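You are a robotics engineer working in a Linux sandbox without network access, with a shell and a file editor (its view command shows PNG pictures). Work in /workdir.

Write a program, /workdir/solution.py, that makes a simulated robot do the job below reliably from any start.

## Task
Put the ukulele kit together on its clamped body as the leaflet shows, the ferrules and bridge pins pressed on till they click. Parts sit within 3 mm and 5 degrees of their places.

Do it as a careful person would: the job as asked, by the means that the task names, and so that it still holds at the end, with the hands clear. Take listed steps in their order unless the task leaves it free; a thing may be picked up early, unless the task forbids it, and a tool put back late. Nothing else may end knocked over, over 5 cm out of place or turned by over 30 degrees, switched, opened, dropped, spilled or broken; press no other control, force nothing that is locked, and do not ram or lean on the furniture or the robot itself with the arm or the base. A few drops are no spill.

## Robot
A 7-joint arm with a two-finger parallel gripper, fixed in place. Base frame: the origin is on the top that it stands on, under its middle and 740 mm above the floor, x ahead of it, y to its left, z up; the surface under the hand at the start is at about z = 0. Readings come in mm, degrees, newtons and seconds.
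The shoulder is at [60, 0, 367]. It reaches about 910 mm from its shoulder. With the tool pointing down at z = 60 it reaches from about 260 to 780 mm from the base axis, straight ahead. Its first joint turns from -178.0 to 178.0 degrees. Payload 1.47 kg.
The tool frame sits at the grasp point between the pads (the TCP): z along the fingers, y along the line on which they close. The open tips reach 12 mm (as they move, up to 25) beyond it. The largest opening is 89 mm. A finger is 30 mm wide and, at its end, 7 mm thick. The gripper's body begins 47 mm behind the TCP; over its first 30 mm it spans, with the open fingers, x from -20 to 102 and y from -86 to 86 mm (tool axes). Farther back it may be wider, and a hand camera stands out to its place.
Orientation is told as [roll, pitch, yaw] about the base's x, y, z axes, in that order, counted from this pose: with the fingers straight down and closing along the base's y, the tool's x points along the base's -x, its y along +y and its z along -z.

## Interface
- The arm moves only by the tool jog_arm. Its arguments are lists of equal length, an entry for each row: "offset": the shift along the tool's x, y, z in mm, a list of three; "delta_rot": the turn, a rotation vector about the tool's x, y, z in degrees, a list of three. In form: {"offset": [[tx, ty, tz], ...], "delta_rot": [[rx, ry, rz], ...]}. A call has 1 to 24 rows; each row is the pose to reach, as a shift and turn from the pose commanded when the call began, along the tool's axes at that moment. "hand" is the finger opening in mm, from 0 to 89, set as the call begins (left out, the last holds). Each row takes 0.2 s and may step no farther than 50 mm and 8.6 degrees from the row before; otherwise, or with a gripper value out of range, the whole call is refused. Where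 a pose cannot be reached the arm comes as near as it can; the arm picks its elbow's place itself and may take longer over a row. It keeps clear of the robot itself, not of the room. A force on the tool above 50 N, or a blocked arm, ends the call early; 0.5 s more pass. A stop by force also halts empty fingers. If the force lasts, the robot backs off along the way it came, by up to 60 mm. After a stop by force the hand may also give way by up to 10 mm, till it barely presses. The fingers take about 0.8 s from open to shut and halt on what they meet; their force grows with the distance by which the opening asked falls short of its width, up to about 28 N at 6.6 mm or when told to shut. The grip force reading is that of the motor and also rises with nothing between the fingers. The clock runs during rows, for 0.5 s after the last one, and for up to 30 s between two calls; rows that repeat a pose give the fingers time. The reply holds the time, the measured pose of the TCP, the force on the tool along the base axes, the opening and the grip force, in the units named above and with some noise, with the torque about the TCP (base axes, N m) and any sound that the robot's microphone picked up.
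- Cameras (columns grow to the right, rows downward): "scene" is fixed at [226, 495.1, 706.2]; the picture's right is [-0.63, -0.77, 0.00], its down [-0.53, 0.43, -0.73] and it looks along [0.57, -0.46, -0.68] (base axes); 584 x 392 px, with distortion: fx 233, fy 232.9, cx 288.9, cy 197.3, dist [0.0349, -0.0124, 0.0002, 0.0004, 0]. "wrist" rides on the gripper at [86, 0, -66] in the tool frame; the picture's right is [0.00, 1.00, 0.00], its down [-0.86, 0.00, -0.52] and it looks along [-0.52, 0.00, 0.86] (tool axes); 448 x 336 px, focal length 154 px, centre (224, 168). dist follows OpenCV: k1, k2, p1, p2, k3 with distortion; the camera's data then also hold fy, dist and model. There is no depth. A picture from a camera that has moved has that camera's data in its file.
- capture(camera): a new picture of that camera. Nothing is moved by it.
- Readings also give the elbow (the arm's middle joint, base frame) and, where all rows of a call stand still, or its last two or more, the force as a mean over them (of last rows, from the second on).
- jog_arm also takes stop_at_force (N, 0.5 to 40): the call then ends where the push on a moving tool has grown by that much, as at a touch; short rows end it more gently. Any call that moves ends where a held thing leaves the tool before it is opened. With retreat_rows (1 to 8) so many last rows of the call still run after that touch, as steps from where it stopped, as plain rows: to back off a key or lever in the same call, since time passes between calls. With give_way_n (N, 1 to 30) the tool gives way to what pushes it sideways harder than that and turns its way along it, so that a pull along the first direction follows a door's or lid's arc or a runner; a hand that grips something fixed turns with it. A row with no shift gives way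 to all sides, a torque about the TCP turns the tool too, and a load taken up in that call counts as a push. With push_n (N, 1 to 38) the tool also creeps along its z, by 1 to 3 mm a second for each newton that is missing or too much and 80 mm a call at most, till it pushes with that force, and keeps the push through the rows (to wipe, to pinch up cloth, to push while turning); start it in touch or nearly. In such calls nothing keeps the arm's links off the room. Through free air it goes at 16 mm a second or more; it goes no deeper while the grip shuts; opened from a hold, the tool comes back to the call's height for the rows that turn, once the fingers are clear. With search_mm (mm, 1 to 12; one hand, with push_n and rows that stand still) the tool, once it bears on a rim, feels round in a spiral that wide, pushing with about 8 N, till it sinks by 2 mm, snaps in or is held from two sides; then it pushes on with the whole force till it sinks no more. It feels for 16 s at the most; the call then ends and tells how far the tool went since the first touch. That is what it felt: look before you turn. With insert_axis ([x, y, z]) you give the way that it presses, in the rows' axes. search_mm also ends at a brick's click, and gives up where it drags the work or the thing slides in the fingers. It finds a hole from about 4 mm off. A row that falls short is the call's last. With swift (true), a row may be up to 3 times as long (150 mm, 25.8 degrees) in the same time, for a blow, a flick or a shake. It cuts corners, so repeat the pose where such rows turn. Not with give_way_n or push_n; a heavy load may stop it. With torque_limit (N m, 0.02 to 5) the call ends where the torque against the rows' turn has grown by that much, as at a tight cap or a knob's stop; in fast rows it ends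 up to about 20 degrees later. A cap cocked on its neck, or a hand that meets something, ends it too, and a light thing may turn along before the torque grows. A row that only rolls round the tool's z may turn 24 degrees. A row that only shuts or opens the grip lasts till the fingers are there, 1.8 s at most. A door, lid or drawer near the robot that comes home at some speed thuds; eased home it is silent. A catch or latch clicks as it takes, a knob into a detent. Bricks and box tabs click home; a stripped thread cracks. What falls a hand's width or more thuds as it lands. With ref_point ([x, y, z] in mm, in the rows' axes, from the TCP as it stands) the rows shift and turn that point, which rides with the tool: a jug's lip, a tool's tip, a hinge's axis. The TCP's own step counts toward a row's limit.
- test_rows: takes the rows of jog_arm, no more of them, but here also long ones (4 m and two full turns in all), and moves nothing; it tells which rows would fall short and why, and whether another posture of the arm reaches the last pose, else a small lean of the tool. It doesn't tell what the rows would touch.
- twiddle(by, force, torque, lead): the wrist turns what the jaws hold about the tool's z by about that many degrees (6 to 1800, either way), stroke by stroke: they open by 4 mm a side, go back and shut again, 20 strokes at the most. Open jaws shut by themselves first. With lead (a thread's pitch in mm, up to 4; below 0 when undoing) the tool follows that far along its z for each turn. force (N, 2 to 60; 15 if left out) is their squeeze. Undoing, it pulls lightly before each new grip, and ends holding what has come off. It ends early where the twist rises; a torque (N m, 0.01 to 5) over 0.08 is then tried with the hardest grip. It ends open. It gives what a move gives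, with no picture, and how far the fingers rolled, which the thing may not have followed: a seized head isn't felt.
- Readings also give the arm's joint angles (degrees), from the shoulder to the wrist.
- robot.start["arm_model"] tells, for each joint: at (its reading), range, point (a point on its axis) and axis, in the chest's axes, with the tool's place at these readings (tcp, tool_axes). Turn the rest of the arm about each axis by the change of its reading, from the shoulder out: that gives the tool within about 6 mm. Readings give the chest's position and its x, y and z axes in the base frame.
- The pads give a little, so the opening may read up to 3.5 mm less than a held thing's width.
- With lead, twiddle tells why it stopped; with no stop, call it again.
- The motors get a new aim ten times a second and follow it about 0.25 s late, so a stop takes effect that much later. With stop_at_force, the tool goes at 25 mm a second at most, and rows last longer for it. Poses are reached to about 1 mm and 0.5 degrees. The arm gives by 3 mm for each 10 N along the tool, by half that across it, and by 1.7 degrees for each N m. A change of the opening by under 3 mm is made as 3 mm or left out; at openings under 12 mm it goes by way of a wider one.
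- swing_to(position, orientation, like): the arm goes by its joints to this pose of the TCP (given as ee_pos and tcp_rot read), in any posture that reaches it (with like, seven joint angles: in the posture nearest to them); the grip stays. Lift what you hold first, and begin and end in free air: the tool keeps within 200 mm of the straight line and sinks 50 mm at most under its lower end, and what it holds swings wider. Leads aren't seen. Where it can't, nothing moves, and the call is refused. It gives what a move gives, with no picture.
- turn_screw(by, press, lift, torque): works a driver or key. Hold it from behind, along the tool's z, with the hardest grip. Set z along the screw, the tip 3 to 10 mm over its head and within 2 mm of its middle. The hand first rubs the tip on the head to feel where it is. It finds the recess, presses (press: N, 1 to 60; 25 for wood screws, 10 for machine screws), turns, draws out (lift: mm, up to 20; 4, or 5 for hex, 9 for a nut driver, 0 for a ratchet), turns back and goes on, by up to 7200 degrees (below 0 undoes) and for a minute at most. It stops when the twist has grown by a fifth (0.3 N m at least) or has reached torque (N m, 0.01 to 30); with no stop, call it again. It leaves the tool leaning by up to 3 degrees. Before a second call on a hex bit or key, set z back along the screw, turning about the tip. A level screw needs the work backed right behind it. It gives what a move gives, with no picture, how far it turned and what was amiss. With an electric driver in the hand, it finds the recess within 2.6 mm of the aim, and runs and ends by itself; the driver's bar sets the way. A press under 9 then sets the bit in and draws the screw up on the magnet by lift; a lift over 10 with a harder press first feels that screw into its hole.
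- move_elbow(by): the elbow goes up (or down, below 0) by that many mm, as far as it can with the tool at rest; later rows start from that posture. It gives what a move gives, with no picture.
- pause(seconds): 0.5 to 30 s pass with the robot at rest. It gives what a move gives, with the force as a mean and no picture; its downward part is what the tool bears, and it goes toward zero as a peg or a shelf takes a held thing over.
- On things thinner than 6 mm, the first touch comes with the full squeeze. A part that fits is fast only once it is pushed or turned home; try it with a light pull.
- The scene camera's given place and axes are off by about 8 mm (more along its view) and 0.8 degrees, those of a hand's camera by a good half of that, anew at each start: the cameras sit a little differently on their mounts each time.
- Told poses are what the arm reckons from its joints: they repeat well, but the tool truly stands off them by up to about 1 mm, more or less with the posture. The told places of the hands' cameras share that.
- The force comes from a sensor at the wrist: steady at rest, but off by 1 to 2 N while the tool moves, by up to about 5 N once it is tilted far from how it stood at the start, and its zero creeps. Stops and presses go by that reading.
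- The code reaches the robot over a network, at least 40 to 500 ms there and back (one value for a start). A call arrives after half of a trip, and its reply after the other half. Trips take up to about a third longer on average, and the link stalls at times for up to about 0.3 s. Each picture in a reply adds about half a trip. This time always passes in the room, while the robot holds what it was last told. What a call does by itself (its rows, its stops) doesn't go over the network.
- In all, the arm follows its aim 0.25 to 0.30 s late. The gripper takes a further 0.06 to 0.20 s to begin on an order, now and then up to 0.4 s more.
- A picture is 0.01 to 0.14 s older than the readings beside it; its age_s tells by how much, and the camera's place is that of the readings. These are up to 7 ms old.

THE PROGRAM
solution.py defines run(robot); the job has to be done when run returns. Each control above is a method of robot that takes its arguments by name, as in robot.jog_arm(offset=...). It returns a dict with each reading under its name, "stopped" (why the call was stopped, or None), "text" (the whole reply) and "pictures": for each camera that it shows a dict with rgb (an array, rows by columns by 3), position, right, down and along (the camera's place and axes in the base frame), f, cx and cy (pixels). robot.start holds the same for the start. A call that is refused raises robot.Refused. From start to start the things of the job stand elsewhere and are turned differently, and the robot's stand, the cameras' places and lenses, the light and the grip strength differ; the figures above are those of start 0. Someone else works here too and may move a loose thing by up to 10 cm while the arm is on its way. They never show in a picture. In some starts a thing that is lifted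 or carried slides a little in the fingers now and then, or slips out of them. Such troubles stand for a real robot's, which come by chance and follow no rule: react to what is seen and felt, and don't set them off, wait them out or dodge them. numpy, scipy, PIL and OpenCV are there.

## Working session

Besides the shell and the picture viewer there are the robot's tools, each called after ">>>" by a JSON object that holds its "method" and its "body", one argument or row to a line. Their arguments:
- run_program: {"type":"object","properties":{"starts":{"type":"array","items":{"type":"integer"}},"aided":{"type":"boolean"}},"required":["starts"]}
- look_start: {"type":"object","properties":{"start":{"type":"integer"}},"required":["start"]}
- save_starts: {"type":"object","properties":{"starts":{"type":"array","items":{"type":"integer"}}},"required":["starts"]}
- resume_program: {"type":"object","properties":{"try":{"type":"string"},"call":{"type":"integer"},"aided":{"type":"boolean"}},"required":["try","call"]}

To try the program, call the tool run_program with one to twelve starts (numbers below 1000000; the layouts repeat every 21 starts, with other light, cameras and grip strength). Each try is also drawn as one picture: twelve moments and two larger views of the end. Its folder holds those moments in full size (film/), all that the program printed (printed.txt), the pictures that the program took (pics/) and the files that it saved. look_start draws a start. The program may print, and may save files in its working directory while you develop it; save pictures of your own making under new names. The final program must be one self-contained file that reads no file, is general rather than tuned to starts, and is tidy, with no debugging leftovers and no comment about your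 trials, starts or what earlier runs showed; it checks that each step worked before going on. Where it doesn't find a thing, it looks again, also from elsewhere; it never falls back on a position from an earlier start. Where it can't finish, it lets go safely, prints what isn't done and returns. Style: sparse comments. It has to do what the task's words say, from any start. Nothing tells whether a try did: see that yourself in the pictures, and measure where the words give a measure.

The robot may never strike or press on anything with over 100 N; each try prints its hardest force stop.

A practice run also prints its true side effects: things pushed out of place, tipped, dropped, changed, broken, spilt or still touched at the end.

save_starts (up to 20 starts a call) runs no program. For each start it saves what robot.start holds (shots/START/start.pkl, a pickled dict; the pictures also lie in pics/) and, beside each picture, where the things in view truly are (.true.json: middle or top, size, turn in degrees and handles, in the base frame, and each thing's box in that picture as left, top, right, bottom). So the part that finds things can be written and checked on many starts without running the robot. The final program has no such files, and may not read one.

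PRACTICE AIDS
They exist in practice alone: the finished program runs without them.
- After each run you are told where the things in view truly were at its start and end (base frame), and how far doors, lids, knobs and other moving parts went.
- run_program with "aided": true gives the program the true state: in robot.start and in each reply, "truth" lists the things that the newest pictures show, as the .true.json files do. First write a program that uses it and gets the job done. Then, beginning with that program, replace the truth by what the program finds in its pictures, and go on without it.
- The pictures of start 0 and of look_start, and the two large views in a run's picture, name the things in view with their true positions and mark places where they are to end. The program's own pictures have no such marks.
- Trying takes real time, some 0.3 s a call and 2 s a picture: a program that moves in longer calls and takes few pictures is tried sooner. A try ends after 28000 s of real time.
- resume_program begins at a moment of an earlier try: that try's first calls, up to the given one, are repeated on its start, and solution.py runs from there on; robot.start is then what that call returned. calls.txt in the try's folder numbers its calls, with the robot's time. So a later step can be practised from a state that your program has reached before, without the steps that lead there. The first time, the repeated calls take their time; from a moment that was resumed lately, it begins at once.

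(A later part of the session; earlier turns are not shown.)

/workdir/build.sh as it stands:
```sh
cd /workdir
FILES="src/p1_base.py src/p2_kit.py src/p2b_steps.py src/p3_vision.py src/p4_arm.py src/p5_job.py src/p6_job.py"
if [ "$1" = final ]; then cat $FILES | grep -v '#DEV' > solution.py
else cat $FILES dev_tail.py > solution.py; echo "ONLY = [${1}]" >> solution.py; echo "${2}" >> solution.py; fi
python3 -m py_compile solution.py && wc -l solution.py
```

```bash
cd /workdir; cat src/p4_arm.py
```

```text
# ---------------------------------------------------------------- moving

SHOULDER = np.array([60.0, 0.0, 367.0])
OWN_BOXES = [box((-140, 137), (-130, 221), (80, 100)), box((-100, 100), (-100, 100), (0, 80)),
             box((10, 110), (-50, 50), (100, 430)), box((-135, -65), (135, 205), (100, 1200))]
KEEP_OUT = grown(OWN_BOXES[:1], 3) + OWN_BOXES[1:]
WRIST_BOXES = [box((-34, 34), (-54, 54), (-160, -77)), box((-57, -34), (-20, 20), (-125, -88)),
               box((-15, 15), (-15, 15), (-27, 1), at(86.4, 0, -66.3) @ turn(Y * -31)),
               box((34, 85), (-6, 6), (-115, -80)), box((-42, 42), (-42, 42), (-280, -160))]


def cloud(boxes, step=14.0):
    """Points on the boxes' surfaces."""
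    out = []
    for b in boxes:
        axes = [np.linspace(-1, 1, int(min(2 * h / step, 12)) + 2) for h in b.half]
        grid = np.stack(np.meshgrid(*axes), -1).reshape(-1, 3)
        out.append(apply(b.pose, grid[np.abs(grid).max(1) == 1] * b.half))
    return np.concatenate(out)


@functools.cache
def hand_cloud(opening):
    palm, *fingers = hand_boxes(opening)
    return np.r_[cloud(fingers, 9), cloud([palm] + WRIST_BOXES, 30)]


def polar(pose, near=180.0):
    """Bearing, radius, height, yaw counted from the bearing, and lean of a tool pose."""
    dx, dy, _ = pose[:3, 3] - SHOULDER
    bearing, yaw = np.degrees(np.arctan2(dy, dx)), yaw_of(pose @ DOWN)
    lean = rotvec_of(at(yaw=-yaw) @ pose @ DOWN)
    return np.array([bearing, np.hypot(dx, dy), pose[2, 3], near + wrap(yaw - bearing - near), *lean[:2]])


def unpolar(p):
    return at(*SHOULDER[:2], 0, p[0]) @ at(p[1], 0, p[2], p[3]) @ turn([p[4], p[5], 0]) @ DOWN


def strain(pose):
    """0 for a comfortable tool pose, more towards the limits of the elbow-up arm, infinite beyond them."""
    x, y, z = pose[:3, 3] - 247 * pose[:3, 2] - SHOULDER
    radius = math.hypot(x, y)
    stretch = math.hypot(radius - 76, z)
    if stretch > 644 or radius < 168 or stretch < 140:
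        return np.inf
    upper = math.atan2(z, radius - 76) + math.acos(min((298 ** 2 + stretch ** 2 - 351 ** 2) / (596 * stretch), 1))
    forearm = math.atan2(z - 298 * math.sin(upper), radius - 76 - 298 * math.cos(upper)) - math.radians(12.7)
    # Seen along the tool, the elbow should lie towards the base, or else the wrist flips over.
    reach = 342 * math.cos(forearm) + 76
    bend = np.array([x * reach / radius, y * reach / radius, 342 * math.sin(forearm)]) @ pose[:3, :2]
    across = unit(np.array([-y, x, 0]) @ pose[:3, :2])
    outward = across[::-1] * (-1, 1)
    inward = bend @ outward
    roll = bend + max(40 - inward, 0) * outward
    last_joint = abs(math.degrees(math.atan2(roll[1], roll[0])))
    loads = [(stretch - 615) / 29, (205 - radius) / 37, (85 - inward) / 130]
    return np.inf if max(loads) > 1 else 3 * sum(max(load, 0) for load in loads) + 6 * ramp(last_joint, 135, 180) ** 1.5


def clearance(boxes, points, pose):
    world = apply(pose, points)
    middle = (world.min(0) + world.max(0)) / 2
    reach = np.linalg.norm(world - middle, axis=1).max() + 40
    near = [b for b in boxes if box_distance([b], middle[None])[0] < reach]
    return min(world[:, 2].min(), box_distance(near, world).min())


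def straight(a, b, step=40.0):
    change = inv(a) @ b
    shift, rotvec = change[:3, 3], rotvec_of(change)
    count = int(max(np.linalg.norm(shift) / step, np.linalg.norm(rotvec) / 8)) + 1
    return [a @ twist(np.r_[shift, rotvec] * k / count) for k in range(1, count + 1)]


def arcs(corners, step=42.0):
    """Rows along straight lines in polar space, which keep the last joint within its range."""
    rows = []
    for a, b in zip(corners, corners[1:]):
        d = b - a
        length = np.linalg.norm([np.radians(d[0]) * max(a[1], b[1]), d[1], d[2]])
        angle = max(abs(d[0] + d[3]) + np.hypot(d[4], d[5]), abs(d[0]))
        if length > 0.05 or angle > 0.05:
            count = int(max(length, angle * 5.25) / step) + 1
            rows += [unpolar(a + d * k / count) for k in range(1, count + 1)]
    return rows


class Arm:
    def __init__(self, robot):
        self.robot = robot
        self.reading = robot.start
        self.aim = self.pose
        self.correction = np.eye(4)
        self.mounts = [inv(self.pose) @ camera_pose(robot.start["pictures"]["wrist"])]
        self.clicks = 0
        self.grasp = None

    @property
    def pose(self):
        pose = at(*self.reading["ee_pos"])
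        pose[:3, :3] = Rotation.from_euler("xyz", self.reading["tcp_rot"], degrees=True).as_matrix()
        return pose @ DOWN

    @property
    def width(self):
        return self.reading["width"]

    @property
    def force(self):
        return np.array(self.reading["contact_force"])

    @property
    def told_mount(self):
        first = self.mounts[0]
        changes = [np.r_[m[:3, 3], rotvec_of(m)] for m in (inv(first) @ m for m in self.mounts)]
        return first @ twist(np.median(changes, axis=0))

    @property
    def mount(self):
        return self.told_mount @ self.correction

    def listen(self, reading):
        sounds = [line for line in reading.get("text", "").splitlines() if line.startswith("heard")]
        self.clicks += any("snap" in line or "click" in line for line in sounds)
        if sounds or reading.get("stopped") and "as was asked" not in reading["stopped"]: note("  !!", reading.get("time_s"), sounds, (reading.get("stopped") or "")[:70], reading.get("width"), reading.get("ee_pos"))  #DEV
        return reading

    def take(self, reading):
        self.reading = self.listen(reading)
        if reading["stopped"]:
            self.aim = self.pose
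        if self.grasp and self.width < 0.6 * self.grasp:
            self.grasp = None
            raise Dropped("it slipped out of the fingers")

    def arrived(self):
        distance, angle = gap(self.aim, self.pose)
        return distance < 3 and angle < 1.5

    def rows_for(self, poses):
        steps = [inv(self.aim) @ pose for pose in poses]
        return {"offset": [s[:3, 3].round(3).tolist() for s in steps],
                "delta_rot": [rotvec_of(s).round(4).tolist() for s in steps]}

    def send(self, poses, **options):
        try:
            reading = self.robot.jog_arm(**self.rows_for(poses), **options)
        except self.robot.Refused as refusal:
            raise Trouble(f"a move was refused: {refusal}")
        self.aim = poses[-1]
        self.take(reading)

    def jog(self, poses, **options):
        """Runs through the poses; False if the arm was stopped or fell short."""
        while poses:
            count = 20 if any(gap(self.aim, p)[1] > 160 for p in poses[:24]) else 24
            self.send(poses[:count], **options)
            poses = poses[count:]
            if self.reading["stopped"]:
                return False
            if not self.arrived():
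                self.wait()
            if not self.arrived():
                note("  !! short", gap(self.aim, self.pose), self.reading["joint angles"], self.force)  #DEV
                # Out of reach the robot forgets its aim; held back by something, it keeps it.
                if np.linalg.norm(self.force) < 7:
                    self.aim = self.pose
                return False
        return True

    def line(self, goal, step=40.0, **options):
        return self.jog(straight(self.aim, goal, step), **options)

    def shift(self, offset, step=40.0, **options):
        return self.line(at(*offset) @ self.aim, step, **options)

    def nudge(self, goal, step, **options):
        """Moves so that the measured pose, rather than the commanded one, comes to the goal."""
        return self.line(goal @ inv(self.pose) @ self.aim, step, **options)

    def touch(self, depth, force=3.0):
        """Goes down until the hand meets something; False if it does not."""
        self.shift((0, 0, -depth), 0.8, stop_at_force=force)
        return bool(self.reading["stopped"])

    def push(self, force, free):
        """Presses straight down with that force, or until a click, lets off again and tells how far it went.

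        The arm yields outwards under load, so the aim leads inwards and follows what side force remains.
        """
        start, clicks, trim = self.pose, self.clicks, np.zeros(3)
        inward = unit((SHOULDER - start[:3, 3]) * (1, 1, 0))
        first, sunk = self.aim, 0.0
        for _ in range(45):
            felt, travel = self.force - free, start[2, 3] - self.pose[2, 3]
            if felt[2] > force or self.clicks > clicks or travel > 12 or self.reading["stopped"] and sunk:
                break
            sunk += np.clip(0.3 * (force + 1 - felt[2]), 0.6, 1.2 if felt[2] < 14 else 2)
            trim += np.clip(0.2 * felt * (1, 1, 0), -0.6, 0.6)
            lead = 0.53 * max(sunk - travel - 0.5, 0) * (felt[2] > 1.5)
            self.send([at(*(trim + lead * inward - sunk * Z)) @ first] * 3)
            note("    push", sunk, start[2, 3] - self.pose[2, 3], (self.pose - start)[:2, 3], self.force - free, self.width)  #DEV
        travel = start[2, 3] - self.pose[2, 3]
        self.line(at(z=0.3) @ self.pose, 3)
        return travel

    def force_along(self, poses):
        """Runs through the poses against a resistance, with the aim leading by as much as the arm yields."""
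        for pose in poses:
            for _ in range(3):
                self.send([at(*np.clip((self.aim - self.pose)[:3, 3], -7, 7)) @ pose] * 2)
                note("     ", (self.pose - pose)[:3, 3], self.force, self.width)  #DEV
                if np.linalg.norm((self.pose - pose)[:3, 3]) < 1.1:
                    break

    def wait(self, seconds=0.5):
        self.take(self.robot.pause(seconds=seconds))

    def fingers(self, opening):
        self.jog([self.aim] * 3, hand=float(opening))
        for _ in range(5):
            before = self.width
            self.wait()
            if abs(self.width - before) < 0.15:
                break

    def here(self):
        return polar(self.aim, 180 - self.reading["joint angles"][6] / 2)

    def verdict(self, poses):
        try:
            return self.listen(self.robot.test_rows(**self.rows_for(poses)))["text"]
        except self.robot.Refused:
            return "every row is in reach"

    def can_follow(self, corners):
        poses = []
        for a, b in zip(corners, corners[1:]):
            count = int(max(abs(b[0] - a[0]) / 30, abs(b[0] + b[3] - a[0] - a[3]) / 60)) + 1
            poses += [unpolar(a + (b - a) * k / count) for k in range(1, count + 1)]
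        return "every row is in reach" in self.verdict(poses[:24])

    def can_reach(self, poses, opening):
        """Whether some posture keeps the arm clear of the robot itself at each of the poses."""
        if min(box_distance(OWN_BOXES, apply(pose, hand_cloud(opening))).min() for pose in poses) > 40:
            return True
        if abs(self.width - opening) > 2:
            self.fingers(opening)
        return not any("no clear posture" in self.verdict([pose]) for pose in poses)

    def route(self, goal, boxes, points):
        """The lowest clear way to the goal, as polar corners."""
        a, b = self.here(), polar(goal)
        ends = min(clearance(boxes, points, pose) for pose in (self.aim, goal))
        lowest = min((points @ pose[2, :3]).min() for pose in (self.aim, goal))
        far = np.linalg.norm(self.aim[:2, 3] - goal[:2, 3]) > 110
        base = max(a[2], b[2], 85 - lowest if far else 0)
        best, least = (-np.inf, None), min(2, ends - 5)
        slants = (0, 20, 45, 90) if min(a[1], b[1]) < 280 else (0,)
        for rise, detour, slant in itertools.product((0, 25, 60, 110, 170), (None, (230, 660), (330, 330)), slants):
            high = [np.r_[p[0], p[1] + slant * (p[1] < 280), base + rise, p[3:]] for p in (a, b)]
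            if detour:
                high[1:1] = [np.r_[p[0], np.clip(p[1], *detour), p[2:4], 0, 0] for p in high]
            corners, room = [a, *high, b], ends
            strained = sum(strain(pose) == np.inf for pose in arcs(corners)[2:-2])
            for pose in arcs(corners, 60) + arcs(corners, 18):
                room = min(room, clearance(boxes, points, pose))
                if room < least or min(room, 15) - 3 * strained <= best[0]:
                    break
            else:
                if room >= min(15, ends - 0.5) and not strained:
                    return corners
                best = min(room, 15) - 3 * strained, corners
        if best[1] is None:
            raise Unreachable("there is no clear way")
        return best[1]

    def travel(self, goal, boxes, points):
        shortfalls = 0
        for _ in range(7):
            rows = arcs(self.route(goal, boxes, points))
            start = polar(self.aim)[0]
            near = [*itertools.takewhile(lambda row: abs(polar(row)[0] - start) < 75, rows)]
            whole = len(near) == len(rows)
            arrived = self.jog(near + [goal] * 3 * whole)
            if self.reading["stopped"]:
                raise Trouble("the hand met something on its way")
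            if abs(self.reading["joint angles"][2]) > 35:
                self.straighten(boxes, points)
            elif not arrived:
                shortfalls += 1
            if whole and gap(self.pose, goal)[0] < 3 + shortfalls:
                return
            if shortfalls == 3:
                break
            if shortfalls == 2 or abs(self.reading["joint angles"][2]) > 55:
                self.unwind()
        raise Unreachable("the arm could not get there")

    def straighten(self, boxes, points):
        """Swings the elbow upright again, which drifts aside as the arm goes round."""
        start, joints = self.aim, self.reading["joint angles"]
        rise = next((z for z in (0, 20, 40, 70, 100) if clearance(boxes, points, at(z=z - 25) @ start) > 10), 100)
        if max(abs(joints[2]), abs(joints[4])) > 80:
            rise = max(rise, 400 - start[2, 3])
        self.shift((0, 0, rise))
        joints, (bearing, _, _, roll, _, _) = self.reading["joint angles"], self.here()
        like = [bearing, joints[1] * np.cos(np.radians(joints[2])), 0, joints[3], 0, joints[5], 180 - roll]
        if not self.swing(self.pose, like):
            self.take(self.robot.move_elbow(by=400))
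        note("  straighten", rise, np.round(joints), np.round(self.reading["joint angles"]))  #DEV
        self.aim = self.pose
        self.jog(straight(self.aim, start) + [start] * 2)

    def unwind(self):
        """Rises clear of everything and swings into an easy posture."""
        bearing, radius, height, *_ = self.here()
        self.shift((0, 0, max(200 - height, 0)))
        self.line(unpolar([bearing, np.clip(radius, 330, 520), max(height, 360), *self.here()[3:]]))
        if self.pose[2, 3] > 280:
            self.swing(unpolar([bearing, 400, 380, 180, 0, 0]), [bearing, -15, 0, 124, 0, 71, 0])
        note("  unwind", self.reading["joint angles"], self.pose[:3, 3])  #DEV

    def swing(self, pose, like):
        """Goes to the pose by the joints, into the posture nearest to the given one; False if it cannot."""
        angles = Rotation.from_matrix((pose @ DOWN)[:3, :3]).as_euler("xyz", degrees=True)
        try:
            self.take(self.robot.swing_to(position=pose[:3, 3].tolist(), orientation=angles.tolist(),
                                          like=[float(angle) for angle in like]))
        except self.robot.Refused:
            return False
        self.aim = self.pose
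        return True

    def settle(self, goal, point=(0, 0, 0), within=0.25, hop=8.0):
        """Lands on the goal from above. The joints stick, so each correction needs a run-up."""
        aim = goal
        for _ in range(6):
            if not self.jog(straight(self.aim, at(z=hop) @ aim) + straight(at(z=hop) @ aim, aim, 4) + [aim] * 2):
                return False
            miss = apply(goal, point) - apply(self.pose, point)
            spin = wrap(yaw_of(goal @ DOWN) - yaw_of(self.pose @ DOWN))
            if np.hypot(*miss[:2]) <= within and abs(miss[2]) < 0.7 and abs(spin) < 0.35:
                break
            centre = apply(aim, point)
            aim = at(*(centre + 0.8 * miss), spin * (abs(spin) > 0.25)) @ at(*-centre) @ aim
        return True

    def look(self):
        view = View(self.listen(self.robot.capture(camera="wrist"))["pictures"]["wrist"], self.correction)
        self.mounts.append(inv(self.pose) @ view.told)
        view.tool = view.told @ inv(self.told_mount)
        view.hand = view.blockers = moved(view.tool, grown(hand_boxes(self.width), 0.8))
        return view
```

```bash
cd /workdir; cat src/p5_job.py; cat dev_tail.py; cat lg.sh ol.py
```

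```text
# ---------------------------------------------------------------- the bench

# Behind the jig stand the leaflet, leaning back, a mug and the wall.
BACKDROP = [box((-440, 178), (0, 200), (-20, 300), at(0, 175, -66) @ turn(X * -27)),
            box((370, 520), (280, 430), (-66, 34)), box((-1000, 1000), (430, 600), (-66, 1200))]
SURVEY_SPOTS = [(270, 40), (-120, -50), (-400, -30), (80, -170), (-280, -210), (-560, -90), (420, -120), (0, 130)]


class Bench:
    """Knows where things are, and looks for them."""

    def __init__(self, robot):
        self.robot = robot
        self.arm = Arm(robot)
        self.where = {}
        self.stock = {}
        self.trail = defaultdict(list)
        self.blanks, self.hunches = [], []
        self.fixtures = KEEP_OUT
        self.load = []

    @property
    def body(self):
        return self.pose_of("body")

    def thing(self, name):
        """The part as it lies, and its pose."""
        if name in self.stock:
            part, slot = self.stock[name]
            return part, self.pose_of(HOLDER.name) @ slot
        return self.where[name]

    def pose_of(self, name):
        return self.thing(name)[1]

    def forget(self, name, place):
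        self.where.pop(name, None)
        self.stock.pop(name, None)
        self.trail[name].append(place)

    def known(self, without=None):
        return [name for name in [*self.where, *(self.stock if HOLDER.name in self.where else ())] if name != without]

    def boxes_of(self, name):
        part, pose = self.thing(name)
        return moved(pose, part.boxes)

    def centre_of(self, name):
        part, pose = self.thing(name)
        return apply(pose, middle_of(part))

    def solids(self, without=None):
        return [b for name in self.known(without) for b in self.boxes_of(name)]

    def obstacles(self, without=None):
        return self.solids(without) + self.fixtures

    def points(self):
        hand = hand_cloud(self.arm.width)
        return np.r_[hand, cloud(self.load)] if self.load else hand

    def travel(self, goal):
        self.arm.travel(goal, self.obstacles(), self.points())

    def screened(self, views, name, margin=0.0):
        """The views, told what may hide the named thing."""
        alike = [other for other in self.known(name) if self.thing(other)[0].tone in ("bone", "brass")]
        halos = grown([b for other in alike for b in self.boxes_of(other)], margin) if margin else []
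        for view in views:
            load = moved(view.tool, grown(self.load, 2)) if view.hand else []
            view.blockers = view.hand + load + self.solids(name) + halos + OWN_BOXES
        return views

    def visit(self, options, room=10.0):
        """Goes to the cheapest of the (cost, tool pose) options that is clear and within reach."""
        here, boxes, points = self.arm.here(), self.obstacles(), self.points()
        ranked = sorted(((cost + strain(pose) + abs(polar(pose)[3] - here[3]) / 200, k)
                         for k, (cost, pose) in enumerate(options)))
        clear = (options[k][1] for cost, k in ranked if cost < np.inf and clearance(boxes, points, options[k][1]) > room)
        poses = []
        for pose in itertools.islice(clear, 12):
            poses.append(pose)
            if self.try_travel(pose):
                return True
        if poses:
            self.arm.unwind()
        return any(self.try_travel(pose) for pose in poses)

    def try_travel(self, goal):
        try:
            if self.arm.can_follow(self.arm.route(goal, self.obstacles(), self.points())):
                self.travel(goal)
                return True
        except Unreachable:
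            note("  unreachable", polar(goal).round())  #DEV
        return False

    def overlook(self, target, distance, earlier=(), pitch=12):
        """A picture of the target from about that far, and from another side than the earlier ones."""
        options, mount = [], self.arm.mount
        screens = OWN_BOXES + (moved(self.body, BODY.boxes) if "body" in self.where else [])
        around = target + 6 * Z + np.pad(disc(distance / 8, 6), ((0, 0), (0, 1)))
        for yaw, lean in itertools.product(range(0, 360, 20), (25, 12, 0, -15, -30)):
            tool = at(yaw=yaw) @ turn(Y * lean) @ DOWN
            tool[:3, 3] = target - apply(tool @ mount, distance * unit(np.array([0, -0.25, 1])))
            eye = apply(tool, mount[:3, 3])
            alike = sum(np.exp(-np.sum((eye - view.pose[:3, 3]) ** 2) / (0.6 * distance) ** 2) for view in earlier)
            options.append((abs(lean - pitch) / 15 + 6 * hidden_by(screens, eye, around).mean() + 4 * alike, tool))
        return [self.arm.look()] if self.visit(options, min(25, distance / 12)) else []

    def look_round(self, target, distance, count):
        views = []
        for _ in range(count):
            views += self.overlook(target, distance, views)
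        return views

    def find_body(self):
        views = [View(self.robot.start["pictures"]["scene"])]
        for spot in ((330, 0), (300, -350), (300, 350), None):
            for _, pose in candidates(BODY, views, at(350, 0, BODY.lies_at), (500, 850), cell=3, count=3, margin=12):
                fit = refine(BODY.edges, views, pose, (10, 10, 5, 0.5, 0.5, 5))
                if fit.share > 0.7 and fit.count > 100:
                    self.note_body(at(*fit.pose[:2, 3], BODY.lies_at, yaw_of(fit.pose)))
                    return
            if spot:
                views = (self.overlook(np.array([*spot, 0.0]), 480)
                         or [View(self.robot.capture(camera="scene")["pictures"]["scene"])])
        raise Trouble("the ukulele's body was not found")

    def note_body(self, pose):
        self.where["body"] = BODY, pose
        self.fixtures = KEEP_OUT + moved(pose, JIG + BACKDROP)

    def calibrate(self):
        """Measures how the hand camera sits on its mount, from views of the body all round."""
        middle = polar(self.body @ at(40, 0, 125) @ DOWN)
        middle[1] = np.clip(middle[1], 250, 620)
        rolls = [(50, 0), (115, 25), (180, 0), (180, -25), (245, 25), (310, 0)]
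        views = []
        for roll, pitch in rolls[::1 if self.arm.here()[3] < 180 else -1]:
            options = [(k, at(z=rise) @ unpolar([*middle[:3], roll + aside, 0, pitch * share]))
                       for k, (share, rise, aside) in enumerate(itertools.product((1, 0.5), (0, 40), (0, -20, 20)))]
            if self.visit(options, 15):
                views.append(self.arm.look())
        if len(views) < 3:
            raise Trouble("the body could not be seen from enough sides")
        rough = self.body
        for view in self.screened(views, "body"):
            _, guess = candidates(BODY, [view], self.body, (200, 140), count=1)[0]
            fit = refine(BODY.edges, [view], guess, (8, 8, 5, 0.5, 0.5, 3), WIDE)
            if fit.share > 0.7:
                rough = at(*fit.pose[:2, 3], BODY.lies_at, yaw_of(fit.pose))
                break
        fit = refine(BODY.edges, views, rough, (8, 8, 0.6, 0.15, 0.15, 3), (12, 10) + WIDE, calibrate=True)
        if fit.share < 0.7:
            raise Trouble("the hand camera could not be calibrated")
        self.note_body(levelled(fit.pose))
        self.arm.correction = fit.correction
        note("calibrated", fit.share, delta(np.eye(4), fit.correction), fit.pose[:3, 3], yaw_of(fit.pose))  #DEV

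    def spot(self, part, views, centre, half, heights):
        """Looks for a large part in that region of the views. Notes where it is, or a hunch if in doubt."""
        middle, best = middle_of(part), (0, None)
        for height in heights:
            frame = at(*centre[:2], height, yaw_of(self.body))
            for score, pose in candidates(part, self.screened(views, part.name), frame, half):
                seeing = [v for v in views if v.sees(apply(pose, part.edges["point"])).mean() > 0.4]
                seeing = sorted(seeing, key=lambda v: -np.linalg.norm(v.pose[:3, 3] - pose[:3, 3]))
                if score < 0.25 or not seeing:
                    continue
                for flip, slide in itertools.product((0, 180), (0, -4, 4) if part is FRETBOARD else (0,)):
                    guess = pose @ at(*middle, flip) @ at(*(slide * X - middle))
                    fit = measure(part, seeing if len(heights) > 1 else seeing[-1:], guess, (5, 4) + FINE, middle)
                    if fit.share > 0.6 and score + fit.share > best[0]:
                        spin = carving_angle(seeing[-1], fit.pose) if part is ROSETTE else 0
                        best = score + fit.share, fit.pose @ at(yaw=spin)
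            if best[0] > 1.55:
                break
        note("spot", part.name, best[0] and (round(best[0], 2), best[1][:3, 3], round(yaw_of(best[1])), round(tilt_of(best[1]))))  #DEV
        if best[0] > 1.3:
            self.where[part.name] = part, best[1]
        elif best[0]:
            self.hunches.append(best)
        return best[0] > 1.3

    def survey(self, parts):
        """Looks over the table, from more places while something is missing."""
        views, centre = [], apply(self.body, (-80, 0, 0))
        for count, (x, y) in enumerate(SURVEY_SPOTS):
            views += self.overlook(apply(self.body, (x, y, -65)), 360)
            if count >= 2:
                parts = [part for part in parts if not self.spot(part, views, centre, (640, 400), [part.lies_at])]
                if not parts:
                    return True
        return False

    def look_near(self, part, centre, height):
        """Looks for a large part round the centre: at that height first, and then on anything."""
        distance = 230 + length_of(part) / 5
        heights = [height] + [level + depth_of(part) for level in (0, 13, 65.7)]
        views = self.overlook(centre, distance)
        if views and self.spot(part, views, centre, (140, 140), [height]) and tilt_of(self.pose_of(part.name)) < 1:
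            return True
        for further in (0, 90):
            views += self.overlook(centre, distance + further, views)
            keep("large" + part.name, views, centre=centre)  #DEV
            if views and self.spot(part, views, centre, (140 + further,) * 2, heights):
                return True
        return False

    def find_large(self, part):
        """Looks for the part where it was last, and then all over."""
        name, height, self.hunches = part.name, part.lies_at, []
        if name in self.where:
            self.trail[name].append(self.centre_of(name))
            height = self.pose_of(name)[2, 3]
        if self.trail[name] and self.look_near(part, self.trail[name][-1], height):
            return
        if self.survey([part]) and self.look_near(part, self.centre_of(name), part.lies_at):
            return
        hunches = [(merit - 0.15 * self.blanks_at(apply(pose, middle_of(part)), 40), pose) for merit, pose in self.hunches]
        merit, pose = max(hunches, key=lambda hunch: hunch[0], default=(0, None))
        if merit < 0.9:
            raise Missing(f"the {name} was not found")
        self.where[name] = part, pose

    def blanks_at(self, place, within):
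        return sum(np.linalg.norm(place - blank) < within for blank in self.blanks)

    def sightings(self, name, part, views, centre, half):
        """Free places where something small of the part's tone lies, the clearest and nearest first."""
        boxes, found, levels = self.obstacles(name), [], [0]
        for top in sorted(b.pose[2, 3] + b.half[2] for b in boxes if min(b.half[:2]) > 14):
            if levels[-1] + 2.5 < top < 78:
                levels.append(top)
        self.screened(views, name, 2)
        for level, height in itertools.product(levels, (4, 14) if part is PIN else (4,)):
            score = specks(part.tone, views, at(*centre[:2], level + height), (half, half)) - (height > 4) * 0.05
            rows, columns = np.nonzero((score > 0.1) & (score == cv2.dilate(score, np.ones((7, 7)))))
            places = np.c_[centre[0] - half + 2 * columns, centre[1] - half + 2 * rows, level + 4 + 0 * rows]
            borne = box_distance(boxes, places - 5 * Z) < 1 if level else True
            possible = borne & (box_distance(boxes, places) > 1.2)
            merit = score[rows, columns] - np.linalg.norm(places[:, :2] - centre[:2], axis=1) / 2000
            found += zip(merit[possible], places[possible])
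        return distinct([place for _, place in sorted(found, key=lambda f: -f[0])], 6)

    def make_out(self, part, views, place):
        """Tries each way that the small part can lie there: (merit, (lie, pose)) of the best."""
        best = 0, None
        for lie in [part] + [lies[part.name] for lies in (FALLEN, UPSIDE_DOWN) if part.name in lies]:
            middle, frame = lie.boxes[0].pose[:3, 3] * (1, 1, 0), at(*place[:2], place[2] - 4 + depth_of(lie))
            if length_of(part) > 30:
                lower = at(z=-depth_of(lie) / 2)
                start = inv(lower) @ candidates(lie, views, lower @ frame, (40, 40), 1, 1, 5)[0][1]
                guesses = [start @ at(*middle, yaw) @ at(*-middle) for yaw in (0, -6, 6)]
            else:
                guesses = [frame @ at(yaw=yaw) @ at(*-middle) for yaw in range(0, lie.symmetry, 20)]
            for guess in guesses:
                fit = refine(lie.edges, views, guess, LEVEL, (4,) + FINE, middle)
                contrasts = np.array([view.contrast(lie.edges, fit.pose, lie.tone) for view in views])
                if (contrasts > 0.18).sum() > 1:
                    blanks = self.blanks_at(apply(fit.pose, middle), 10)
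                    merit = (fit.share + fit.close + np.nanmean(contrasts)) / 3 - 0.04 * blanks
                    if DEV.get("verbose"): note("      ", lie is part, lie is UPSIDE_DOWN.get(part.name), round(yaw_of(fit.pose)), round(merit, 2), round(fit.share, 2), round(fit.close, 2), contrasts)  #DEV
                    best = max(best, (merit, (lie, levelled(fit.pose))), key=lambda option: option[0])
        note("make out", place, best[0], best[1] and (best[1][0] is part, best[1][0] is UPSIDE_DOWN.get(part.name), best[1][1][:3, 3], round(yaw_of(best[1][1]))), truth_near(place)); keep("small" + part.name, views, place=place, truth=truth_near(place))  #DEV
        return best

    def places_for(self, name, part):
        """Yields lists of places where the stray part may be: along its trail first, and then all over."""
        trail = distinct([place * (1, 1, 0) for place in self.trail[name][::-1]], 120)[:2]
        spots = sorted((apply(self.body, (x, y, -65)) for x, y in SURVEY_SPOTS), key=lambda s: np.linalg.norm(s - trail[0]))
        if self.trail[name][-1][2] < 21:
            yield [trail[0] + 4 * Z]
        for centre, distance in [*itertools.product(trail, (220, 300)), *itertools.product(spots, (300,))]:
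            if DEV.get("short") and not any(centre is t for t in trail): break  #DEV
            views = self.look_round(centre, distance, 2)
            places = self.sightings(name, part, views, centre, 0.8 * distance) if views else []
            note("sightings", centre, np.array(places[:5]).round().tolist()); keep("wide" + name, views, centre=centre, boxes=[tuple(b) for b in self.obstacles(name)])  #DEV
            yield places[:5]

    def find_small(self, name, part):
        if name in self.where:
            self.forget(name, self.centre_of(name))
        tried, best = [], (0.53, None)
        for count, places in enumerate(self.places_for(name, part)):
            for place in places:
                if best[0] < 0.68 and all(np.linalg.norm(place - other) > 14 for other in tried):
                    tried.append(place)
                    views = self.look_round(place, 140, 3)
                    for near in self.sightings(name, part, views, place, 24)[:3] if views else ():
                        if best[0] < 0.68:
                            best = max(best, self.make_out(part, views, near), key=lambda option: option[0])
            if best[0] > 0.68 - 0.05 * count and best[1]:
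                break
        if best[1] is None:
            raise Missing(f"the {name} was not found")
        self.where[name] = best[1]


import pickle, time
np.set_printoptions(suppress=True, precision=2, linewidth=220, floatmode="fixed")
_kept = [0]
DEV = {}
_log = open('log.txt', 'w')
def note(*a):
    print(*[round(float(x), 2) if isinstance(x, (float, np.floating)) else x for x in a], flush=True, file=_log)
def delta(a, b):
    d = inv(a) @ b
    return np.r_[d[:3, 3], rotvec_of(d)]
def keep(name, views, **more):
    out = []
    for v in views:
        d = {k: x for k, x in v.__dict__.items() if k not in ("light", "rgb", "blockers", "hand", "tones")}
        d["rgb"] = v.rgb.astype(np.uint8); d["blockers"] = [tuple(b) for b in v.blockers]; d["hand"] = [tuple(b) for b in v.hand]
        out.append(d)
    _kept[0] += 1
    pickle.dump(dict(views=out, **more), open(f"k{_kept[0]:03d}_{name.replace(' ', '')}.pkl", "wb"))
def truth_in_hand(arm, held):
    t = _last.get("truth") or []
    if isinstance(t, dict): t = t.get("things", t)
    p = (arm.pose @ held)[:3, 3]
    near = [x for x in t if np.linalg.norm(np.array(x.get("centre", (0, 0, 0))) - p) < 25]
    return [(x["name"], apply(inv(arm.pose), x["centre"]), x.get("tilt"), x.get("foot_top_z")) for x in near], held[:3, 3]
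_last = {}
_listen = Arm.listen
def _l(self, reading):
    if reading.get("pictures"): _last.update(reading)
    return _listen(self, reading)
Arm.listen = _l
DROPS = {}
_rng = np.random.default_rng(int(time.time() * 1000) % 100000)
_pick = Job.pick
def _p(self, name, choice):
    part = self.thing(name)[0]
    _pick(self, name, choice)
    force_drop(self, name, part, DROPS.pop(name, None))
def force_drop(self, name, part, mode):
    arm = self.arm
    if mode == "tumble":
        grid = apply(self.body, [(x, y, -60) for x in range(-450, 401, 20) for y in range(-150, 100, 20)])
        rad = np.hypot(*(grid - SHOULDER)[:, :2].T)
        k = np.argmax(np.where(abs(rad - 450) < 130, box_distance(self.obstacles(), grid), -1))
        tilt = turn(X * 30) if part is NUT else turn(Y * 32)
        self.visit([(0, at(*grid[k][:2], 95, yaw) @ tilt @ DOWN) for yaw in range(0, 360, 20)], 5)
    elif mode == "carry":
        goal = at(z=40) @ self.seat([s for s in leaflet() if s.name == name][0]) @ inv(self.held)
        rows = arcs(arm.route(goal, self.obstacles(), self.points()))
        k = int(_rng.uniform(0, 0.9) * len(rows))
        arm.jog(rows[:k + 1])
    if mode:
        note("DEV drop", mode, arm.pose[:3, 3])
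        arm.grasp = None; arm.fingers(min(89, arm.width + 6)); arm.grasp = 200; arm.wait()
Job.pick = _p
def truth_near(p):
    t = _last.get("truth") or []
    return [(x["name"], x["centre"], x.get("yaw"), x.get("tilt")) for x in t if np.linalg.norm(np.array(x.get("centre", (0, 0, 0))) - p) < 32 and x["name"][:4] in ("bras", "brid", "bone")]
# usage: lg.sh run_start [awk step regex]
sed 's/np.float64//g; s/array//g; s/  */ /g; s/\[ /[/g; s/-0\.00/0/g; s/0\.00/0/g' /workdir/runs/$1/log.txt | cut -c1-${W:-170} | awk -v r="${2:-.}" '/=====/{p=($0~r)} p'
# offline helpers
import pickle,glob,sys
exec(''.join(open('/workdir/src/'+f+'.py').read() for f in 'p1_base p2_kit p2b_steps p3_vision p4_arm p5_job p6_job'.split()))
from mont import mont
np.set_printoptions(suppress=True,precision=2,linewidth=200)
HE={'005_start3':[-1.93,-2.5,1.63,.08,-.11,-.4],'004_start3':[-1.93,-2.5,1.63,.08,-.11,-.4],'006_start18':[1.06,1.43,-.77,-.05,-.03,.05]}
def old(run,pat):
    out=[]
    for f in sorted(glob.glob(f'/workdir/runs/{run}/{pat}.pkl')):
        x=pickle.load(open(f,'rb')); v=View(x['pic'],twist(HE[run])); v.name=f.split('/')[-1][:-4]
        T=at(*x['ee']); T[:3,:3]=Rotation.from_euler('xyz',x['rot'],degrees=True).as_matrix(); v.tool=T@DOWN
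        v.blockers=moved(v.tool,grown(hand_boxes(89),1.5)); out.append(v)
    return out
def ortho(v,frame,xr,yr,s,ticks=0,gain=1):
    xs=np.arange(xr[0],xr[1],1/s);ys=np.arange(yr[1],yr[0],-1/s)
    g=apply(frame,np.stack(np.meshgrid(xs,ys,[0.]),-1)[:,:,0])
    uv=v.pixels(apply(inv(v.pose),g)).astype(np.float32)
    im=cv2.remap(v.rgb[:,:,::-1].astype(np.uint8),uv[...,0],uv[...,1],cv2.INTER_CUBIC)
    if gain!=1: im=(255*(im/255.)**(1/gain)).astype(np.uint8)
    if ticks:
        for x in range(int(np.ceil(xr[0]/ticks))*ticks,int(xr[1]),ticks):
            for y in range(int(np.ceil(yr[0]/ticks))*ticks,int(yr[1]),ticks):
                cv2.circle(im,(int(round((x-xr[0])*s)),int(round((yr[1]-y)*s))),1,(0,255,0),-1)
    return im
def overlay(v,items,s=4,crop=None,gain=1):
    im=cv2.resize(v.rgb[:,:,::-1].astype(np.uint8),None,fx=s,fy=s,interpolation=cv2.INTER_CUBIC)
    if gain!=1: im=(255*(im/255.)**(1/gain)).astype(np.uint8)
    allp=[]
    for group,pose in items:
        m=v.match(group,pose,2)
        if m is None: continue
        uv=v.pixels(apply(inv(v.pose)@pose,m.point)); allp.append(uv)
        for p,e,w in zip(uv,m.error,m.weight):
            cv2.circle(im,tuple(int(round(c*16)) for c in (p+.5)*s-.5),16,(0,255,0) if abs(e)<.8 and w>.35 else (0,0,255),-1,cv2.LINE_AA,4)
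    if crop is not None:
        if np.isscalar(crop): crop=(crop,crop)
        if len(crop)==2:
            a=np.concatenate(allp) if allp else np.array([[224,168]]); c=(a.min(0)+a.max(0))/2; crop=(c[0]-crop[0]/2,c[1]-crop[1]/2,*crop)
        x,y,w,h=[int(k) for k in crop]; x=int(np.clip(x,0,448-w)); y=int(np.clip(y,0,336-h)); im=im[y*s:(y+h)*s,x*s:(x+w)*s]
    return im
def kept(run,name,k=-1):
    f=sorted(glob.glob(f'/workdir/runs/{run}/k*_{name}.pkl'))[k]; d=pickle.load(open(f,'rb')); vs=[]
    for x in d['views']:
        v=View.__new__(View); v.__dict__.update(x); v.rgb=v.rgb.astype(np.float32); v.light=(v.rgb/255)**2.2; v.tones={}; v.blockers=[Box(*b) for b in v.blockers]; v.hand=[Box(*b) for b in x.get('hand',[])]; vs.append(v)
    d['views']=vs; return d
def delta(a,b):
    d=inv(a)@b; return np.r_[d[:3,3],rotvec_of(d)]
def note(*a): print(*a)
def keep(*a,**k): pass

def truth_near(p): return None
DEV={}
```

```bash
cd /workdir; sh build.sh '' 'ATTEMPTS=3; DEV["short"]=1'; cat exp3.py >> solution.py; echo 'PLAN=[("bridge",0),("bridge pin 1",0),("saddle",2),("nut",3)]' >> solution.py
```

```text
2038 solution.py
```

>>> {"method": "run_program", "body": {
  "starts": [3,5,8,10,16,18]
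}}

```text
start 3: the program ran to its end; ended at 1030 s after 630 calls; force stops 0; side effects: none; picture: runs/027_start3/film.png
truly, at the start (base frame, mm): ukulele neck middle [365.0, 373.0, 31.0], turned -89.0 degrees; fretboard middle [189.0, 250.0, 15.0], turned -94.0 degrees; bridge middle [51.0, 444.0, 5.0], turned -18.0 degrees; carved rosette middle [143.0, 438.0, 6.0], turned -57.0 degrees; bone nut middle [425.0, -268.0, 18.0], turned -25.0 degrees; bone saddle middle [459.0, -284.0, 19.0], turned -25.0 degrees; brass ferrule middle [364.0, -218.0, 18.0], turned -115.0 degrees; brass ferrule middle [347.0, -254.0, 18.0], turned -115.0 degrees; brass ferrule middle [397.0, -233.0, 18.0], turned -115.0 degrees; brass ferrule middle [380.0, -269.0, 18.0], turned -115.0 degrees; leaflet middle [585.0, 216.0, 133.0], turned -85.0 degrees; neck rest middle [365.0, 370.0, 14.0], turned -89.0 degrees
truly, at the end (base frame, mm): ukulele neck middle [365.0, 373.0, 31.0], turned -89.0 degrees; fretboard middle [189.0, 250.0, 15.0], turned -94.0 degrees; bridge middle [279.0, -59.0, 71.0], turned -90.0 degrees; carved rosette middle [143.0, 438.0, 6.0], turned -57.0 degrees; bone nut middle [341.0, -342.0, 17.0], turned -30.0 degrees; bone saddle middle [340.0, -342.0, 6.0], turned 0.0 degrees; bridge pin middle [295.0, -186.0, 14.0], turned -115.0 degrees; brass ferrule middle [364.0, -218.0, 18.0], turned -115.0 degrees; bridge pin middle [278.0, -223.0, 14.0], turned -115.0 degrees; brass ferrule middle [347.0, -254.0, 18.0], turned -115.0 degrees; brass ferrule middle [397.0, -233.0, 18.0], turned -115.0 degrees; bridge pin middle [311.0, -238.0, 14.0], turned -115.0 degrees; brass ferrule middle [380.0, -269.0, 18.0], turned -115.0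 degrees; parts holder middle [372.0, -244.0, 8.0], turned -115.0 degrees; mug middle [620.0, -390.0, 48.0], turned 0.0 degrees
bridge ok
bridge pin 1 - it slipped out of the fingers
bridge pin 1 ok
saddle 0 ok
saddle 1 ok
nut 0 ok
nut 1 ok
nut 2 ok

start 5: the program ran to its end; ended at 1322 s after 826 calls; force stops 0; side effects: none; picture: runs/027_start5/film.png
truly, at the start (base frame, mm): ukulele neck middle [646.0, -381.0, 31.0], turned 178.0 degrees; fretboard middle [472.0, -101.0, 15.0], turned 172.0 degrees; bridge middle [718.0, -85.0, 5.0], turned -53.0 degrees; carved rosette middle [670.0, -182.0, 6.0], turned -151.0 degrees; bone nut middle [69.0, -389.0, 18.0], turned -89.0 degrees; bone saddle middle [70.0, -427.0, 19.0], turned -89.0 degrees; brass ferrule middle [89.0, -313.0, 18.0], turned -179.0 degrees; brass ferrule middle [89.0, -349.0, 18.0], turned -179.0 degrees; brass ferrule middle [49.0, -349.0, 18.0], turned -179.0 degrees; fretboard rest middle [473.0, -101.0, 6.0], turned 172.0 degrees
truly, at the end (base frame, mm): ukulele neck middle [646.0, -381.0, 31.0], turned 178.0 degrees; fretboard middle [472.0, -101.0, 15.0], turned 172.0 degrees; bridge middle [241.0, -280.0, 71.0], turned 180.0 degrees; carved rosette middle [670.0, -182.0, 6.0], turned -151.0 degrees; bone nut middle [495.0, -182.0, 5.0], turned 57.0 degrees; bone saddle middle [491.0, -200.0, 2.0], turned -118.0 degrees; brass ferrule middle [50.0, -311.0, 18.0], turned -179.0 degrees; brass ferrule middle [91.0, -346.0, 18.0], turned -179.0 degrees; brass ferrule middle [51.0, -347.0, 18.0], turned -179.0 degrees; neck rest middle [644.0, -381.0, 14.0], turned 178.0 degrees; leaflet middle [490.0, -561.0, 133.0], turned 178.0 degrees
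bridge ok
bridge pin 1 - it slipped out of the fingers
bridge pin 1 ok
saddle 0 ok
saddle 1 ok
nut 0 ok
nut 1 ok
nut 2 ok

start 8: the program ran to its end; ended at 322 s after 133 calls; force stops 0; side effects: none; picture: runs/027_start8/film.png
truly, at the start (base frame, mm): ukulele neck middle [395.0, 526.0, 31.0], turned -92.0 degrees; fretboard middle [127.0, 379.0, 15.0], turned -94.0 degrees; bridge middle [143.0, 561.0, 5.0], turned -30.0 degrees; carved rosette middle [230.0, 633.0, 6.0], turned -124.0 degrees; bone nut middle [454.0, -109.0, 18.0], turned -4.0 degrees; bone saddle middle [492.0, -111.0, 19.0], turned -4.0 degrees; brass ferrule middle [380.0, -83.0, 18.0], turned -94.0 degrees; brass ferrule middle [377.0, -123.0, 18.0], turned -94.0 degrees; brass ferrule middle [415.0, -86.0, 18.0], turned -94.0 degrees; brass ferrule middle [413.0, -126.0, 18.0], turned -94.0 degrees; neck rest middle [395.0, 523.0, 14.0], turned -92.0 degrees
truly, at the end (base frame, mm): ukulele neck middle [395.0, 526.0, 31.0], turned -92.0 degrees; fretboard middle [127.0, 379.0, 15.0], turned -94.0 degrees; bridge middle [280.0, 41.0, 71.0], turned -90.0 degrees; carved rosette middle [230.0, 633.0, 6.0], turned -124.0 degrees; bone nut middle [454.0, -109.0, 18.0], turned -4.0 degrees; bone saddle middle [492.0, -111.0, 19.0], turned -4.0 degrees; bridge pin middle [304.0, -78.0, 14.0], turned -94.0 degrees; brass ferrule middle [380.0, -83.0, 18.0], turned -94.0 degrees; bridge pin middle [301.0, -118.0, 14.0], turned -94.0 degrees; brass ferrule middle [377.0, -123.0, 18.0], turned -94.0 degrees; bridge pin middle [340.0, -80.0, 14.0], turned -94.0 degrees; brass ferrule middle [415.0, -86.0, 18.0], turned -94.0 degrees; bridge pin middle [337.0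, -120.0, 14.0], turned -94.0 degrees; brass ferrule middle [413.0, -126.0, 18.0], turned -94.0 degrees; parts holder middle [396.0, -105.0, 8.0], turned -94.0 degrees; mug middle [620.0, -290.0, 48.0], turned 0.0 degrees
bridge ok
bridge pin 1 - the bridge pin 1 cannot be reached
bridge pin 1 - the bridge pin 1 cannot be reached
bridge pin 1 - the bridge pin 1 cannot be reached
bridge pin 1 FAILED the bridge pin 1 cannot be reached
saddle FAILED the parts holder is not where it was
nut FAILED the parts holder is not where it was

start 10: the program ran to its end; ended at 1383 s after 900 calls; force stops 0; side effects: none; picture: runs/027_start10/film.png
truly, at the start (base frame, mm): ukulele neck middle [622.0, 98.0, 31.0], turned -135.0 degrees; fretboard middle [233.0, 97.0, 15.0], turned -141.0 degrees; bridge middle [456.0, 290.0, 5.0], turned -54.0 degrees; carved rosette middle [551.0, 276.0, 6.0], turned -163.0 degrees; bone nut middle [197.0, -370.0, 18.0], turned -41.0 degrees; bone saddle middle [225.0, -395.0, 19.0], turned -41.0 degrees; fretboard rest middle [235.0, 98.0, 6.0], turned -141.0 degrees
truly, at the end (base frame, mm): ukulele neck middle [622.0, 98.0, 31.0], turned -135.0 degrees; fretboard middle [233.0, 97.0, 15.0], turned -141.0 degrees; bridge middle [227.0, -168.0, 71.0], turned -135.0 degrees; carved rosette middle [551.0, 276.0, 6.0], turned -163.0 degrees; bone nut middle [411.0, 267.0, 7.0], turned 0.0 degrees; bone saddle middle [402.0, 285.0, 2.0], turned -83.0 degrees; fretboard rest middle [235.0, 98.0, 6.0], turned -141.0 degrees; neck rest middle [620.0, 96.0, 14.0], turned -135.0 degrees
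bridge ok
bridge pin 1 - it slipped out of the fingers
bridge pin 1 ok
saddle 0 ok
saddle 1 ok
nut 0 ok
nut 1 ok
nut 2 it slipped out of the fingers
nut 2 ok

start 16: the program ran to its end; ended at 1497 s after 855 calls; force stops 0; side effects: none; picture: runs/027_start16/film.png
truly, at the start (base frame, mm): ukulele neck middle [647.0, -385.0, 31.0], turned -176.0 degrees; fretboard middle [495.0, -94.0, 15.0], turned -177.0 degrees; bridge middle [733.0, -53.0, 5.0], turned -57.0 degrees; carved rosette middle [682.0, -167.0, 6.0], turned 174.0 degrees; bone nut middle [91.0, -433.0, 18.0], turned -66.0 degrees; bone saddle middle [106.0, -468.0, 19.0], turned -66.0 degrees; brass ferrule middle [78.0, -356.0, 18.0], turned -156.0 degrees; brass ferrule middle [42.0, -372.0, 18.0], turned -156.0 degrees; bridge pin middle [62.0, -319.0, 14.0], turned -156.0 degrees; brass ferrule middle [93.0, -389.0, 18.0], turned -156.0 degrees; brass ferrule middle [56.0, -405.0, 18.0], turned -156.0 degrees; parts holder middle [67.0, -380.0, 8.0], turned -156.0 degrees; leaflet middle [515.0, -576.0, 133.0], turned -179.0 degrees
truly, at the end (base frame, mm): ukulele neck middle [647.0, -385.0, 31.0], turned -176.0 degrees; fretboard middle [496.0, -88.0, 15.0], turned 176.0 degrees; bridge middle [240.0, -280.0, 71.0], turned 180.0 degrees; carved rosette middle [682.0, -167.0, 6.0], turned 174.0 degrees; bone nut middle [499.0, -190.0, 17.0], turned 120.0 degrees; bone saddle middle [500.0, -192.0, 6.0], turned 60.0 degrees; brass ferrule middle [78.0, -356.0, 18.0], turned -156.0 degrees; brass ferrule middle [42.0, -372.0, 18.0], turned -156.0 degrees; brass ferrule middle [56.0, -405.0, 18.0], turned -156.0 degrees; fretboard rest middle [494.0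, -94.0, 6.0], turned -177.0 degrees; neck rest middle [644.0, -385.0, 14.0], turned -176.0 degrees; leaflet middle [515.0, -576.0, 133.0], turned -179.0 degrees
bridge ok
bridge pin 1 - it slipped out of the fingers
bridge pin 1 - it slipped out of the fingers
bridge pin 1 - the fingers did not get hold of the bridge pin 1
bridge pin 1 FAILED the fingers did not get hold of the bridge pin 1
saddle 0 the fingers did not get hold of the saddle
saddle 0 ok
saddle 1 ok
nut 0 ok
nut 1 ok
nut 2 ok

start 18: the program ran to its end; ended at 1030 s after 654 calls; force stops 0; side effects: none; picture: runs/027_start18/film.png
truly, at the start (base frame, mm): ukulele neck middle [654.0, 97.0, 31.0], turned -132.0 degrees; fretboard middle [306.0, 157.0, 15.0], turned -146.0 degrees; bridge middle [443.0, 266.0, 5.0], turned -39.0 degrees; carved rosette middle [613.0, 278.0, 6.0], turned -144.0 degrees; bone nut middle [131.0, -388.0, 18.0], turned -70.0 degrees; bone saddle middle [144.0, -424.0, 19.0], turned -70.0 degrees; brass ferrule middle [125.0, -309.0, 18.0], turned -160.0 degrees; brass ferrule middle [87.0, -323.0, 18.0], turned -160.0 degrees; brass ferrule middle [137.0, -343.0, 18.0], turned -160.0 degrees; brass ferrule middle [99.0, -357.0, 18.0], turned -160.0 degrees; leaflet middle [589.0, -241.0, 133.0], turned -141.0 degrees; parts holder middle [112.0, -333.0, 8.0], turned -160.0 degrees
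truly, at the end (base frame, mm): ukulele neck middle [654.0, 97.0, 31.0], turned -132.0 degrees; fretboard middle [306.0, 157.0, 15.0], turned -146.0 degrees; bridge middle [227.0, -169.0, 71.0], turned -135.0 degrees; carved rosette middle [613.0, 278.0, 6.0], turned -144.0 degrees; bone nut middle [442.0, 305.0, 5.0], turned 148.0 degrees; bone saddle middle [460.0, 306.0, 2.0], turned -24.0 degrees; brass ferrule middle [125.0, -309.0, 18.0], turned -161.0 degrees; brass ferrule middle [87.0, -323.0, 18.0], turned -161.0 degrees; brass ferrule middle [137.0, -343.0, 18.0], turned -161.0 degrees; brass ferrule middle [99.0, -357.0, 18.0], turned -161.0 degrees; fretboard rest middle [308.0, 158.0, 6.0], turned -146.0 degrees; neck rest middle [652.0, 95.0, 14.0], turned -132.0 degrees
bridge ok
bridge pin 1 - it slipped out of the fingers
bridge pin 1 ok
saddle 0 ok
saddle 1 ok
nut 0 ok
nut 1 ok
nut 2 ok
```

```bash
cd /workdir; W=190 sh lg.sh 027_start8 . | head -70; head -20 runs/027_start8/log.txt | cut -c1-200
```

```text
===== bridge 158.0
spot bridge ((1.82), ([142.20, 561.66, 9.17]), -30, 0)
choose 0.03 (0, 0, 7.5, 90, 29.5, 0, 0, None) 0 [82.00 568.00 27.00 158.00 0 0] [11.00 223.00 92.00 169.00 0 0] 
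source 0.99 0.92 352 [0.37 0.01 -0.06 0 0 -0.09] [142.52 561.48 9.11]
at [0.35 -0.23 0.12 0.20 -0.10 -0.07] [-0.30 0 0.10]
closed 29.2 27.6 [-0.30 0 0.20]
in hand 0.87 153 [0.06 -0.27 0.43 -0.24 -0.37 -0.06]
in hand 0.93 153 [-0.01 -0.02 -0.11 0.03 0.45 0.14]
socket 1.0 435 [0.05 0.05 0.08] [0.03 0.09 0.43 0 0.10 -0.06]
settled (0, 0) [-0.22 -0.07 0.04 -0.22 0 -0.18]
down [0.08 -0.07 2.74 -0.23 0 0.32] [0.10 0.20 0]
down [0.21 0.25 -0.26 0.18 -0.10 0.12] [0.20 0 0.40]
 push 1.2 0.1 [0 0.10] [-1.40 0.80 7.50] 0.0
press 6 0.0 -0.3
in place bridge 0.91 134 [0.01 0.03 0.13 0 0 0.02] 0
===== bridge pin 1 252.9
TROUBLE the bridge pin 1 cannot be reached
TROUBLE the bridge pin 1 cannot be reached
TROUBLE the bridge pin 1 cannot be reached
===== saddle 290.6
choose 10.67 (0, 0, 6.3, 0, 53.8, -7, 0, None) 0 [-14.00 437.00 23.00 190 2.00 1.00] [14.00 227.00 97.00 76.00 0 0] 
choose 0.2 (0, 0, 7, 270, 3, 0, 0.0, None) 0 [-14.00 444.00 25.00 99.00 -1.00 2.00] True 
source 0.66 0.08 328 [3.18 0.61 2.76 -2.14 -0.56 -0.44] [398.99 -98.71 -3.36]
===== nut 305.6
choose 0.4 (0, 0, 5.2, 90, 5.9, 0, 0, None) 0 [-15.00 406.00 25.00 280 1.00 -2.00] [61.00 453.00 96.00 119.00 0 0] 
source 0.49 -0.03 343 [-1.14 -1.06 0.89 1.78 0.98 0.11] [394.59 -100.11 -5.26]
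  straighten 0 [ 60.00 -39.00 -40.00 169.00 -33.00  48.00 154.00] [ 22.00 -32.00   5.00 170.00   4.00  42.00 127.00]
calibrated 1.0 [ 0.74  4.29  4.06 -0.15  0.10 -0.05] [279.54 148.57  65.57] -90.05
spot neck (np.float64(1.7), array([390.16, 386.55,  45.84]), -92, 0)
spot fretboard (np.float64(1.21), array([127.22, 378.76,  17.69]), -93, 0)
spot bridge (np.float64(1.5), array([141.42, 562.07,   8.54]), -30, 0)
spot rosette (np.float64(1.73), array([228.96, 633.75,  11.52]), -94, 0)
spot parts holder (np.float64(1.58), array([395.82, -99.17,  -6.16]), -4, 2)
spot fretboard (np.float64(1.21), array([127.22, 378.76,  17.69]), -93, 0)
  straighten 0 [ 49.00 -22.00  44.00 145.00  13.00  42.00  23.00] [ 86.00 -16.00   7.00 146.00  -7.00  41.00  39.00]
spot fretboard 0
spot fretboard 0
  !! short (np.float64(3.842020841821069), np.float64(0.35696324244772604)) [-21.9, -61.4, -34.7, 164.3, -43.2, 70.3, 72.6] [0.40 0.30 0.20]
spot fretboard 0
spot fretboard 0
===== bridge 158.0
spot bridge (np.float64(1.82), array([142.20, 561.66,   9.17]), -30, 0)
choose 0.03 (0, 0, 7.5, 90, 29.5, 0, 0, None) 0 [ 82.00 568.00  27.00 158.00  -0.00  -0.00] [ 11.00 223.00  92.00 169.00  -0.00  -0.00] 
source 0.99 0.92 352 [ 0.37  0.01 -0.06  0.00  0.00 -0.09] [142.52 561.48   9.11]
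at [ 0.35 -0.23  0.12  0.20 -0.10 -0.07] [-0.30  0.00  0.10]
closed 29.2 27.6 [-0.30  0.00  0.20]
```

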